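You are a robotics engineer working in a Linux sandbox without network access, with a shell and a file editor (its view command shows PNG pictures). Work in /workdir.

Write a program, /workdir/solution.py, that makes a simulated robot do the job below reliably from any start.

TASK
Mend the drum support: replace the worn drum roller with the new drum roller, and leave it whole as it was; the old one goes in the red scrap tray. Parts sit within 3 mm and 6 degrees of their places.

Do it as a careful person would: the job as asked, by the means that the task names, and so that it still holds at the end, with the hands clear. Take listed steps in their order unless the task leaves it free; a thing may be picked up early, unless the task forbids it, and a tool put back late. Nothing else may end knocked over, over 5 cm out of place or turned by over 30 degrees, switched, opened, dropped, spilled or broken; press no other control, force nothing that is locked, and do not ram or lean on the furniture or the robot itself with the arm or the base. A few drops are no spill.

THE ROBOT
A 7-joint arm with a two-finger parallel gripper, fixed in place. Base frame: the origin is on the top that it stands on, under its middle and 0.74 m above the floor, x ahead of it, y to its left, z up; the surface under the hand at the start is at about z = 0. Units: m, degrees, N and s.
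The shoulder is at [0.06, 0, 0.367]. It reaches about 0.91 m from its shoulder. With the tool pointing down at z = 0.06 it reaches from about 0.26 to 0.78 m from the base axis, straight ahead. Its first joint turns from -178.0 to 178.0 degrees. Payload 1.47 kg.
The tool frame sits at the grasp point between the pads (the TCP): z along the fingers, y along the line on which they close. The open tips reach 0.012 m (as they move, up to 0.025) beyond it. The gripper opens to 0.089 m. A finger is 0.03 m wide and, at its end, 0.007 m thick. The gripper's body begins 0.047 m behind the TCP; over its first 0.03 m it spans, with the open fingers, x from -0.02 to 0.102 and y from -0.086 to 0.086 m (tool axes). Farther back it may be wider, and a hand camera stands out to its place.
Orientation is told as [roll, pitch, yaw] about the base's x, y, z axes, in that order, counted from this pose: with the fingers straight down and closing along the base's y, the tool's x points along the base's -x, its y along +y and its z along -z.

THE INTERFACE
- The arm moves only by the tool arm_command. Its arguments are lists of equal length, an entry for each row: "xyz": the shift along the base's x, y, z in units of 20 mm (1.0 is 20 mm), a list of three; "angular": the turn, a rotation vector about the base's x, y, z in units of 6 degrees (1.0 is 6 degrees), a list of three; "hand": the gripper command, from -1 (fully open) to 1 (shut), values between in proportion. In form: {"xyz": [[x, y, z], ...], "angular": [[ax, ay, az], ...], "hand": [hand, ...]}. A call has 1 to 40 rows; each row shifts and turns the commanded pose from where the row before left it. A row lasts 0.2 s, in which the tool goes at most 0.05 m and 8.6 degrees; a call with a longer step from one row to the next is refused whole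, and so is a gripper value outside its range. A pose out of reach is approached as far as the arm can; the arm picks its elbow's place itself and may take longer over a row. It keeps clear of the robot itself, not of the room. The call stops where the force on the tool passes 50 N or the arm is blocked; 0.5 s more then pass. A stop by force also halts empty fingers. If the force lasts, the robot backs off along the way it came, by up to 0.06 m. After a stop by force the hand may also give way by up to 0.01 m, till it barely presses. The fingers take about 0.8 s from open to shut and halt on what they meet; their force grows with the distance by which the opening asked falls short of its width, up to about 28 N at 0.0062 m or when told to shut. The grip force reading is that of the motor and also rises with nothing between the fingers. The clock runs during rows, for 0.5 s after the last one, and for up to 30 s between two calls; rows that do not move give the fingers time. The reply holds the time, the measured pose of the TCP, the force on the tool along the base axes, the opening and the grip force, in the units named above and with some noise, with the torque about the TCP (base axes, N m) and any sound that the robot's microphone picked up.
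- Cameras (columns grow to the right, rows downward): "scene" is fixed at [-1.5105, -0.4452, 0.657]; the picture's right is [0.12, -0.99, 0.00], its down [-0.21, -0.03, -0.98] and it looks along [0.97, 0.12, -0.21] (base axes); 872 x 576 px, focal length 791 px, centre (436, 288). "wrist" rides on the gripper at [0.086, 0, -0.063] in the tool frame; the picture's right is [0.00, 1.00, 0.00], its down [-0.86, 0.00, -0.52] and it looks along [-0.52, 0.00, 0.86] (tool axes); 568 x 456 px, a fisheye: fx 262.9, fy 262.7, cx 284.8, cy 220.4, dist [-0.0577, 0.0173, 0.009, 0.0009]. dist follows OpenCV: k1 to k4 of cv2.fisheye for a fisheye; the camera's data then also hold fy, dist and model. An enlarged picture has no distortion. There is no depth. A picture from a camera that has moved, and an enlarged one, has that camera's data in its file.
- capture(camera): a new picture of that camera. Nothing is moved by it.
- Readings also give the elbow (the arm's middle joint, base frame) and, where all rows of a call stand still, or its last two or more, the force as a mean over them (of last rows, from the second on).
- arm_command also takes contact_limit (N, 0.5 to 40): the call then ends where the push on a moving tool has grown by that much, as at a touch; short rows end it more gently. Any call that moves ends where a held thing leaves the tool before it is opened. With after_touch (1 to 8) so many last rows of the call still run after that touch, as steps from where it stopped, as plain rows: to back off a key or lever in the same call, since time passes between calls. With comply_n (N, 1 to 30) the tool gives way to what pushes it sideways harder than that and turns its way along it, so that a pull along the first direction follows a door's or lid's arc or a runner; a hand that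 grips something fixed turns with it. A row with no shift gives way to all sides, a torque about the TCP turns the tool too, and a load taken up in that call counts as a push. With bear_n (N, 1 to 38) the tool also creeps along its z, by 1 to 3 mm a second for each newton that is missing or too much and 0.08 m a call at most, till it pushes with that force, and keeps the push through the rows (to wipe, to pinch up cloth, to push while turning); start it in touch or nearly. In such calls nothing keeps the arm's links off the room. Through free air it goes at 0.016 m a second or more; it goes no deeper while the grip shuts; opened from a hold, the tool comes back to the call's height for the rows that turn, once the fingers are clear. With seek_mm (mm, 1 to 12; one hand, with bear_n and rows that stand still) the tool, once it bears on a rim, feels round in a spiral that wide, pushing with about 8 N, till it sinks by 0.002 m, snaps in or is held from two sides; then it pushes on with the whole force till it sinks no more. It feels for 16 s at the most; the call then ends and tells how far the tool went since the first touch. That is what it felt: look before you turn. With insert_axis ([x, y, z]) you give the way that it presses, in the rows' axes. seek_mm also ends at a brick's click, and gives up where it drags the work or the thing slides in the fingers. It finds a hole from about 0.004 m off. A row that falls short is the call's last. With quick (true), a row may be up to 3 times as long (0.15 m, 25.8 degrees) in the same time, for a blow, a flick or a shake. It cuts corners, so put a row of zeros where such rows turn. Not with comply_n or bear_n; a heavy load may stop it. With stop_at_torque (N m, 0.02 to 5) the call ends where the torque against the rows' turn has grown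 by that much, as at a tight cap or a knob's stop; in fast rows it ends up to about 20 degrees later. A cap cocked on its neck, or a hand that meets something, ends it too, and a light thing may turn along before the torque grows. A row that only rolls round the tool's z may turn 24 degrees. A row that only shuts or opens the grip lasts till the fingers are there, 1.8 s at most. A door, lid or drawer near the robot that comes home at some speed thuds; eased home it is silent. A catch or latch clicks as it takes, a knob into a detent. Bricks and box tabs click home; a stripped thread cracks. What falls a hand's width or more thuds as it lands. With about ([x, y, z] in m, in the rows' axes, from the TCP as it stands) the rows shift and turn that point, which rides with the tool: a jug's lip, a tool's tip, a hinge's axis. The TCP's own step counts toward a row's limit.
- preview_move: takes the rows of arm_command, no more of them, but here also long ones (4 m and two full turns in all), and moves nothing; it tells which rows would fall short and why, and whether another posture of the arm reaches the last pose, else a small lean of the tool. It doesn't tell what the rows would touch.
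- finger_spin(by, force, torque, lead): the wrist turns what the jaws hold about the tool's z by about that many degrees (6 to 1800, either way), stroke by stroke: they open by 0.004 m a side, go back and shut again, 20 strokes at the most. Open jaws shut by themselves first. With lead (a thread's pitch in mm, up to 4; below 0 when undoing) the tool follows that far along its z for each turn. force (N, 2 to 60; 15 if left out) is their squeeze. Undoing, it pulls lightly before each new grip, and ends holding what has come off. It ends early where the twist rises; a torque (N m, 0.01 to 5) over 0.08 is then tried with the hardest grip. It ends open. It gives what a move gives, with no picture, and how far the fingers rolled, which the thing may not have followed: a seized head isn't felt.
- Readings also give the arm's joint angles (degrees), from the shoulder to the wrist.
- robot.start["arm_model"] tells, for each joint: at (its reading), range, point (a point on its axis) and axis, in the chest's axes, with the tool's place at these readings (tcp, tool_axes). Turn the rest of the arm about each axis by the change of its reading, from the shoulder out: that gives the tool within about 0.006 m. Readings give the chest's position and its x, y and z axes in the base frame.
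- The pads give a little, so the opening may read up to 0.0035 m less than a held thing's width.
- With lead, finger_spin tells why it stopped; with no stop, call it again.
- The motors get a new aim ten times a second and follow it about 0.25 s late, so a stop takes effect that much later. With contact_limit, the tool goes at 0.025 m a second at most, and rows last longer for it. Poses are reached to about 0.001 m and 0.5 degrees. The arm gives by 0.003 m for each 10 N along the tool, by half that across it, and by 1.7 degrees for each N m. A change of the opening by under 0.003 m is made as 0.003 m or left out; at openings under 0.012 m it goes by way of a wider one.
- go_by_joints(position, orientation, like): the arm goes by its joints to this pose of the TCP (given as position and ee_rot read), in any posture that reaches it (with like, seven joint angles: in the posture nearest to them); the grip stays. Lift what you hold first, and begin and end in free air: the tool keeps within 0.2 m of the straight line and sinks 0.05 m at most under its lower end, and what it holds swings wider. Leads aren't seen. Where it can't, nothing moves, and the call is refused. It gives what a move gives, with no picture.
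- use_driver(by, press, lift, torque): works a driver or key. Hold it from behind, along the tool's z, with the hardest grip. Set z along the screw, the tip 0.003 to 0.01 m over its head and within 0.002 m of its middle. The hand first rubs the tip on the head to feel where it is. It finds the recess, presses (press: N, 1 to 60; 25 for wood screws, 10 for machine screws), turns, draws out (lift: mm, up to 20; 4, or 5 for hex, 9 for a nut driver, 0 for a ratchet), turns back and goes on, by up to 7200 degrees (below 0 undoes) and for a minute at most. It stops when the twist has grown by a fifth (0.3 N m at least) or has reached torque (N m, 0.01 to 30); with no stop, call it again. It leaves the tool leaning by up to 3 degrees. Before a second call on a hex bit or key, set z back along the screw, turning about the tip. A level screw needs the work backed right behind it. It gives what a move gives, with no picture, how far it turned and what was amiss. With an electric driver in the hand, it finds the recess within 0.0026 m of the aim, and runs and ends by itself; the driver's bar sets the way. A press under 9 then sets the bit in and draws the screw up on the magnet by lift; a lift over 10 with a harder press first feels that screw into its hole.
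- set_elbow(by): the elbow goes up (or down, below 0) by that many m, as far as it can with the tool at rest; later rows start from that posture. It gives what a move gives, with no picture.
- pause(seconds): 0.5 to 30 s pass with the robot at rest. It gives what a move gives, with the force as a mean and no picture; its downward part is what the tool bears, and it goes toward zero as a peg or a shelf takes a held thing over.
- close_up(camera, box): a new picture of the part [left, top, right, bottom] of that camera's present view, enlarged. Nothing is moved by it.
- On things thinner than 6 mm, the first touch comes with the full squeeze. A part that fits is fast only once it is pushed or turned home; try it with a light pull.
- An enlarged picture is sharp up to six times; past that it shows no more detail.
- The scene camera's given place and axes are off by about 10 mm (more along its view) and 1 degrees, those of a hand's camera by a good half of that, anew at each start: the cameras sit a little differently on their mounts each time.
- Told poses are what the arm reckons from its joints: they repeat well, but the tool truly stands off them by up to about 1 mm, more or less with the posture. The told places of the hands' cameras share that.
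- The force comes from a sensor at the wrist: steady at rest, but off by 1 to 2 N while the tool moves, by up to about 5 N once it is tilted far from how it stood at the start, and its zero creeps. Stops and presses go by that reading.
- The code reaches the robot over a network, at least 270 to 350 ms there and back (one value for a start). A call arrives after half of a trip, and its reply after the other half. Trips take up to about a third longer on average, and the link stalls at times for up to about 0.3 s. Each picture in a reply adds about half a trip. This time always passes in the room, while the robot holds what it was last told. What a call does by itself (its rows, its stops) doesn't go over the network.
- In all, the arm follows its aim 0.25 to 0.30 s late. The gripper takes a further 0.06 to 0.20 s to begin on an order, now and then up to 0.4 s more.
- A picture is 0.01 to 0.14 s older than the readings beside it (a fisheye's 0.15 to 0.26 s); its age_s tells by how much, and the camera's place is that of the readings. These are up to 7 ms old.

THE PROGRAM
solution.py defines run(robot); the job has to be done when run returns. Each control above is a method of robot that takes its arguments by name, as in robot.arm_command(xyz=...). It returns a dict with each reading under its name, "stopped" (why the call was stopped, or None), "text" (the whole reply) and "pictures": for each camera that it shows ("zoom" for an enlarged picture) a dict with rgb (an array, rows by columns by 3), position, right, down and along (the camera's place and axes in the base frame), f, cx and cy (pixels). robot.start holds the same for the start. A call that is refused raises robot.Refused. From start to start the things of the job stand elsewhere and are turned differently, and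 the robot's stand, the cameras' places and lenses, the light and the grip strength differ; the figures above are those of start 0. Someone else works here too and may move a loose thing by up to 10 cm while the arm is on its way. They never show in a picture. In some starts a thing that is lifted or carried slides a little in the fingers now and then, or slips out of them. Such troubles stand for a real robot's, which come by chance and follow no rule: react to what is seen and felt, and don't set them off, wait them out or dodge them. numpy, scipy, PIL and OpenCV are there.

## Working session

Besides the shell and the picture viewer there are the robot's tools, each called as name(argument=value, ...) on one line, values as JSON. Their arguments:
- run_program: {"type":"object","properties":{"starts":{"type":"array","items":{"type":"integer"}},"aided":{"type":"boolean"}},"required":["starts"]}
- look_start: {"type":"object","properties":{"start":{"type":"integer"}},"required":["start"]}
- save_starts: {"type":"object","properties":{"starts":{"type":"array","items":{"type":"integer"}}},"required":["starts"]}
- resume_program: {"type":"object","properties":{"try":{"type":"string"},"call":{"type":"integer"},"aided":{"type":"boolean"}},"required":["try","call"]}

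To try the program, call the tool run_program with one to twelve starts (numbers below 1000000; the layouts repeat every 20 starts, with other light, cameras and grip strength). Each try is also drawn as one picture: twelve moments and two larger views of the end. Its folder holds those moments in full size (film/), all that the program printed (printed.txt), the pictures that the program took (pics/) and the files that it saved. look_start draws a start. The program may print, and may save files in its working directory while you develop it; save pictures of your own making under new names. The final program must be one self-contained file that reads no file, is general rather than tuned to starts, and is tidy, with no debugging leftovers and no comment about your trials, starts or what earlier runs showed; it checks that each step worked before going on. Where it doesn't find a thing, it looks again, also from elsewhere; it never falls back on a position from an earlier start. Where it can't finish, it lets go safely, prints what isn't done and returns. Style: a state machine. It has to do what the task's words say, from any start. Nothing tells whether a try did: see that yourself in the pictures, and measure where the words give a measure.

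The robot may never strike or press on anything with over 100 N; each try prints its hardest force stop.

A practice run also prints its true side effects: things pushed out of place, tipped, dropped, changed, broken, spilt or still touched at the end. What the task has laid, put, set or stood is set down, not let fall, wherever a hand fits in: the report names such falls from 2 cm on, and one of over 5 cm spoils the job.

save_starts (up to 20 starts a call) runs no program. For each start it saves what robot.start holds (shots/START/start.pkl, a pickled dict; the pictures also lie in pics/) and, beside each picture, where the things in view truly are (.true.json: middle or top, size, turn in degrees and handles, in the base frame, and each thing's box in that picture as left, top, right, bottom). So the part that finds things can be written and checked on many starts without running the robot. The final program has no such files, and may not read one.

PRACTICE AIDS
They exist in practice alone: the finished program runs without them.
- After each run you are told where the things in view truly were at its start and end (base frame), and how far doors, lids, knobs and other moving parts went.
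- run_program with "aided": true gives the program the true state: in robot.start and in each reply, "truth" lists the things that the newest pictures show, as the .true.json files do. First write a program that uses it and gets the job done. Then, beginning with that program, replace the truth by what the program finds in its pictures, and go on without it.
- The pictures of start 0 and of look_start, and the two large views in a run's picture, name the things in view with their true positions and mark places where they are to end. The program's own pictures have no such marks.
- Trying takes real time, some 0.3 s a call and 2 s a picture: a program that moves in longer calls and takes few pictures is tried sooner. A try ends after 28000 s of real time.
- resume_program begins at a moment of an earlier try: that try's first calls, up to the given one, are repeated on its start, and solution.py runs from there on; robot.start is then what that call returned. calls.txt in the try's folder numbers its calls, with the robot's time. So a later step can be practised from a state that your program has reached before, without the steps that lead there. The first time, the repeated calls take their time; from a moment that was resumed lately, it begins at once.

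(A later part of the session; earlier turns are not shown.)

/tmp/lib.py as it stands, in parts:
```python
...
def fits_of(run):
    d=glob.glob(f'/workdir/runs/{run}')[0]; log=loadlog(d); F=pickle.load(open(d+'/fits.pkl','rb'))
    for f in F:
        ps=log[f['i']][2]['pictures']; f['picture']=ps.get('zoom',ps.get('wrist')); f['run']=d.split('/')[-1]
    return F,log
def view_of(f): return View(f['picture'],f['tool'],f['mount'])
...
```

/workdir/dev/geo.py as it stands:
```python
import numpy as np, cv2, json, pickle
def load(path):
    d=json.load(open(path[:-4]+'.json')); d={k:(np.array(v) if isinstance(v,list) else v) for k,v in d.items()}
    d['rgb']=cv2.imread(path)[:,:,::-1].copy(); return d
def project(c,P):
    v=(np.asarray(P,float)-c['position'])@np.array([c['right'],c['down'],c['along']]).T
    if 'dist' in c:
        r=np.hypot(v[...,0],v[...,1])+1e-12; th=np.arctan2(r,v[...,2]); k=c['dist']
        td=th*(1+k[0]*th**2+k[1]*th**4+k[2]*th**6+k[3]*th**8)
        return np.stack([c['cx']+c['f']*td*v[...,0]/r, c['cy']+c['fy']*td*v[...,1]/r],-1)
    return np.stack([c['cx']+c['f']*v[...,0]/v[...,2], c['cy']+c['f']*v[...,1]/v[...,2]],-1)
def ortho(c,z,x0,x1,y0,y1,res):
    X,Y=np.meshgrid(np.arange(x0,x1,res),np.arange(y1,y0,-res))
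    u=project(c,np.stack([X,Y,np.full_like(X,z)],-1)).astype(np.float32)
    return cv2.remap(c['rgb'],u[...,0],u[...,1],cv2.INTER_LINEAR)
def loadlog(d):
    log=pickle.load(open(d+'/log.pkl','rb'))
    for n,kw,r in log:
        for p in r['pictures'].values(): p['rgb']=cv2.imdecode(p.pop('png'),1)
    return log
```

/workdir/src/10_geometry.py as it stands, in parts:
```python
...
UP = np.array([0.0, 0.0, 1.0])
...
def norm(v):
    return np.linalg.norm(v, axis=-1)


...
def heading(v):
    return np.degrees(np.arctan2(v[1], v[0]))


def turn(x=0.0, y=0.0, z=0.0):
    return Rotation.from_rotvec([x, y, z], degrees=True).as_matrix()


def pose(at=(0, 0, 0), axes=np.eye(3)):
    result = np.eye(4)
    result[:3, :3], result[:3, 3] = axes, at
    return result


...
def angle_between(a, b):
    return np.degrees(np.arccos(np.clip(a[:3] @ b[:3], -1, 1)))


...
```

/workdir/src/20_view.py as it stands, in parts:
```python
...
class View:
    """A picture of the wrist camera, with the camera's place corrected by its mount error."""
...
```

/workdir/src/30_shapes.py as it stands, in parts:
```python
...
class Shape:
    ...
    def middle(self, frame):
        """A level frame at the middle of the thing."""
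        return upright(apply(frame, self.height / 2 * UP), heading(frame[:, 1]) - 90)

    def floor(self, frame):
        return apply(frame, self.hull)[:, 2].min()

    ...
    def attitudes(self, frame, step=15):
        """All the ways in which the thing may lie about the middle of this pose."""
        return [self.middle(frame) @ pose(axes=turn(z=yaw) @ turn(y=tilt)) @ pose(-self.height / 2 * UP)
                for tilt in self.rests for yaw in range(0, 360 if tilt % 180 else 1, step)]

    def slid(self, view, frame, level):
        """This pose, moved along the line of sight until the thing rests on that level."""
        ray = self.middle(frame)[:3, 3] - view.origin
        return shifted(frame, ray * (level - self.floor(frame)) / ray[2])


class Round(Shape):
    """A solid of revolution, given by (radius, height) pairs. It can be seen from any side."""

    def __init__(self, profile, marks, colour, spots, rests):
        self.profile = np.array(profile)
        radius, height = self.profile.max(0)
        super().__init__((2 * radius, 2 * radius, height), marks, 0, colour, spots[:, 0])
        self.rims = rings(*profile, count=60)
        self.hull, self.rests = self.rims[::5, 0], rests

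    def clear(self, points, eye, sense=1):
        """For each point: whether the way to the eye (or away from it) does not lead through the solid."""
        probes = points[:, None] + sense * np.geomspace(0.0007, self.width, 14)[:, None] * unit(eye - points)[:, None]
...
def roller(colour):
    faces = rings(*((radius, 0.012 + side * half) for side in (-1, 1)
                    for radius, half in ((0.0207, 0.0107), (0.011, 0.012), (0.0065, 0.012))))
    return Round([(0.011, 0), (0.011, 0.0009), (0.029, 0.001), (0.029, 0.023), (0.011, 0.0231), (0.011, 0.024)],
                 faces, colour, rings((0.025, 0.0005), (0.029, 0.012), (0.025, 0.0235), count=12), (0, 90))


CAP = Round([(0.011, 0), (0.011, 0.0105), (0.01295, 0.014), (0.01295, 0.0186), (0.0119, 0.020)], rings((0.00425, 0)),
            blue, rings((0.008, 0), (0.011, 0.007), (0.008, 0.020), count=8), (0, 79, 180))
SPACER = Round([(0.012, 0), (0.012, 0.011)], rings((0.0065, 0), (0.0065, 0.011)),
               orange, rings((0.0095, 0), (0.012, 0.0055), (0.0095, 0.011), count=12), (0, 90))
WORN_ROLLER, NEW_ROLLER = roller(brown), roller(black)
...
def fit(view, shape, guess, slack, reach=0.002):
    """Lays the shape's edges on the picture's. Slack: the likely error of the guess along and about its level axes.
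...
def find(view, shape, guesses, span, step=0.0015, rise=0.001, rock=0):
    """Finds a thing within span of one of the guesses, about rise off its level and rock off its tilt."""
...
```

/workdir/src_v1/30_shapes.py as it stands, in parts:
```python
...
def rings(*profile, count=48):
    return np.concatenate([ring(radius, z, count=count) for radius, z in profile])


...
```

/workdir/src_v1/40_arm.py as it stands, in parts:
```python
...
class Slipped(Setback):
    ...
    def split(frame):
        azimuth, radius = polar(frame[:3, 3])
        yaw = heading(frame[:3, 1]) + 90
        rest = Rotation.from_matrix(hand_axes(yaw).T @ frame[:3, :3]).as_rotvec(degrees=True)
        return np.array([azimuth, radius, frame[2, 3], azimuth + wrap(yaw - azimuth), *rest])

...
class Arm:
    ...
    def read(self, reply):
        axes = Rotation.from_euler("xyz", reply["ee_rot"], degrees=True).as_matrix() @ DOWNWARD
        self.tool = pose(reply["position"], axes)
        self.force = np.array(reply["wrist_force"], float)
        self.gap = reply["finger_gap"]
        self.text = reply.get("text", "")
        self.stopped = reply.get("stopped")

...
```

View /tmp/a.png

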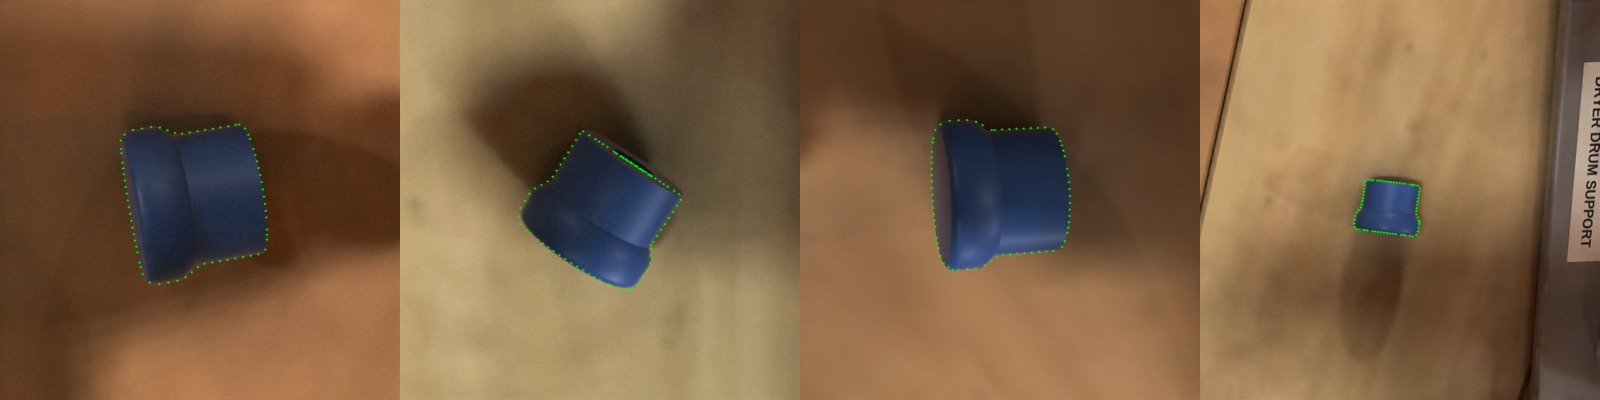

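```bash
cd /workdir && python - <<'E'
s=open('src/30_shapes.py').read()
s=s.replace("rings((0.025, 0.0005), (0.029, 0.012), (0.025, 0.0235), count=12)","rings((0.025, 0.0013), (0.0287, 0.012), (0.025, 0.0227), count=12)")
s=s.replace("rings((0.008, 0), (0.011, 0.007), (0.008, 0.020), count=8)","rings((0.008, 0.0003), (0.0107, 0.005), (0.0126, 0.016), (0.008, 0.0197), count=12)")
s=s.replace("rings((0.0095, 0), (0.012, 0.0055), (0.0095, 0.011), count=12)","rings((0.0095, 0.0003), (0.0117, 0.0055), (0.0095, 0.0107), count=12)")
s=s.replace('''    """A solid of revolution, given by (radius, height) pairs. It can be seen from any side."""''','''    """A solid of revolution, given by (radius, height) pairs. It can be seen from any side.

    Its spots lie just under the surface, so that those seen at a glancing angle count as hidden.
    """''')
open('src/30_shapes.py','w').write(s)
E
cat > /tmp/t.py <<'E'
exec(open('/tmp/lib.py').read())
import time
D,T=pickle.load(open('/tmp/data.pkl','rb')); ims=[]
for p,t,m,tag,lab in T:
    sh={'axle cap':CAP,'axle spacer':SPACER,'worn drum roller':WORN_ROLLER}.get(tag['shape'])
    if sh and tag['tilt']>30:
        v=View(p,t,m); g=pose(np.array(tag['centre'])-sh.height/2*UP); t0=time.time()
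        near=np.linalg.norm(p['position']-tag['centre'])<0.2
        A=sh.attitudes(g); true=sh.middle(g)@pose(axes=turn(y=tag['tilt']))@pose(-sh.height/2*UP); lv=sh.floor(true)
        fr,q=find(v,sh,[sh.slid(v,a,l) for a in A for l in ((lv,) if near else (0.002,0.045))],0.009,rise=0.0015 if near else 0.01,rock=6)
        f0,q0=find(v,sh,[sh.slid(v,g,lv)],0.009,rise=0.0015)
        tl=angle_between(fr[:,2],UP)
        print(lab,tag['shape'][-6:],'near' if near else 'far ','tilt',tag['tilt'],round(tl),'yaw',round(heading(fr[:,2])) if 30<tl<150 else '','q %.2f'%q,'upright %.2f'%q0,((sh.middle(fr)[:3,3]-tag['centre'])*1000).round(0))
# gauge regression
for d in sorted(glob.glob('/workdir/runs/010_*')):
    F,log=fits_of(d.split('/')[-1]); out=[]
    for f in F:
        if 'gauge' in f['by']:
            key=f['i']
            if out and out[-1][0]==key: continue
            v=view_of(f); sh=globals()[f['shape']]; fr,q=fit(v,sh,f['guess'],f['slack'])
            out.append((key,'%s %.2f>%.2f %s'%(f['shape'][:3],f['q'],q,((np.linalg.inv(f['guess'])@fr)[:3,3]*1000).round(1))))
    if d[-2:] in('21','23','27'): print(d[-2:],*[o[1] for o in out],sep=' | ')
E
python /tmp/t.py
```

```text
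0 27 le cap far  tilt 80 80 yaw 110 q 0.97 upright 0.36 [ 2. -1. -1.]
0 30 le cap far  tilt 80 80 yaw 110 q 0.89 upright 0.34 [1. 0. 2.]
0 32 le cap near tilt 80 80 yaw 110 q 0.95 upright 0.31 [0. 0. 0.]
2 27 le cap far  tilt 79 78 yaw -37 q 0.95 upright 0.30 [-1. -1.  0.]
2 30 le cap far  tilt 79 77 yaw -37 q 0.97 upright 0.33 [-0. -3. -8.]
2 32 le cap near tilt 79 79 yaw -37 q 0.96 upright 0.43 [-0. -0.  0.]
2 47 le cap far  tilt 79 78 yaw 143 q 0.94 upright 0.32 [-1. -1.  2.]
2 50 le cap far  tilt 79 79 yaw 144 q 0.98 upright 0.36 [-0. -0.  6.]
2 52 le cap near tilt 79 78 yaw 143 q 0.90 upright 0.35 [-0. -1. -0.]
3 27 le cap far  tilt 180 178 yaw  q 0.96 upright 0.44 [-0. -2.  1.]
3 30 le cap far  tilt 180 180 yaw  q 0.99 upright 0.57 [ 1. -1. -5.]
3 32 le cap near tilt 180 179 yaw  q 0.97 upright 0.53 [-0. -0.  1.]
3 49 le cap far  tilt 79 79 yaw -41 q 0.93 upright 0.39 [-0. -0.  1.]
3 52 le cap far  tilt 79 78 yaw -41 q 0.88 upright 0.32 [-1.  1.  2.]
3 54 le cap near tilt 79 79 yaw -41 q 0.96 upright 0.40 [-1.  0. -0.]
4 87 spacer far  tilt 90 89 yaw -59 q 0.83 upright 0.29 [-0. -0. 28.]
4 90 spacer far  tilt 90 82 yaw 122 q 0.61 upright 0.31 [  3.  -9. -28.]
4 92 spacer near tilt 90 90 yaw 122 q 0.51 upright 0.28 [-4. -3.  3.]
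5 47 le cap far  tilt 96 75 yaw 104 q 0.48 upright 0.39 [-3. -6. 34.]
5 50 le cap far  tilt 96 88 yaw 107 q 0.73 upright 0.34 [1. 3. 8.]
5 52 le cap near tilt 96 86 yaw 102 q 0.71 upright 0.39 [0. 2. 1.]
6 47 le cap far  tilt 79 78 yaw 62 q 0.90 upright 0.31 [-1.  0. -0.]
6 50 le cap far  tilt 79 78 yaw 62 q 1.00 upright 0.28 [ 0.  0. -1.]
6 52 le cap near tilt 79 79 yaw 62 q 1.00 upright 0.24 [0. 1. 0.]
7 47 le cap far  tilt 79 79 yaw -130 q 0.93 upright 0.29 [ 2. -0.  0.]
7 50 le cap far  tilt 79 82 yaw -129 q 0.92 upright 0.26 [ 1.  5. 13.]
7 52 le cap near tilt 79 78 yaw -130 q 0.98 upright 0.39 [1. 1. 0.]
21 | CAP 0.86>0.85 [-0.5  0.1 -0.4] | CAP 0.85>0.88 [-0.5  0.  -0.9] | BAR 0.93>0.93 [ 0.1  0.1 -0.2] | SPA 0.89>0.88 [-0.2 -0.1 -0.7] | WOR 0.69>0.89 [-0.6  0.3 -1.8] | NEW 0.80>0.91 [-1.  -0.1 -1.9] | SPA 0.86>0.84 [-0.3  0.1 -0.6] | BAR 0.91>0.95 [ 0.2 -0.1 -0.2] | CAP 0.84>0.84 [-0.5  1.1 -0.3] | CAP 0.86>0.88 [ 0.4  0.1 -0.8]
23 | CAP 0.67>0.64 [-0.3 -1.8 -1.1] | CAP 0.84>0.86 [-0.5 -0.3 -0.4] | BAR 0.86>0.84 [ 0.1 -0.1 -0.6] | SPA 0.86>0.88 [-0.  -0.1 -1.3] | WOR 0.69>0.84 [-1.1 -0.2 -2.5] | NEW 0.80>0.88 [-2.3 -0.3 -1.7] | SPA 0.90>0.84 [-0.3 -0.3 -0.3] | BAR 0.85>0.86 [-0.1  0.1  0.2] | CAP 0.64>0.86 [-0.2 -0.2 -0.5] | CAP 0.85>0.85 [-0.5 -0.2 -0.5]
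27 | CAP 0.87>0.85 [-0.4  0.  -0.8] | CAP 0.87>0.86 [-0.4 -0.2 -0.4] | BAR 0.78>0.74 [-1.1  0.  -0.4] | SPA 0.86>0.87 [-0.1  0.1 -0.6] | WOR 0.64>0.89 [-1.  -0.1 -2.5] | NEW 0.74>0.90 [-1.5 -0.4 -2. ] | SPA 0.80>0.86 [-0.5 -0.1 -0.5] | BAR 0.65>0.71 [-0.3  0.1 -0.4] | CAP 0.83>0.84 [ 0.   0.2 -0.2] | CAP 0.86>0.82 [-0.1 -0.1 -0.2]
```

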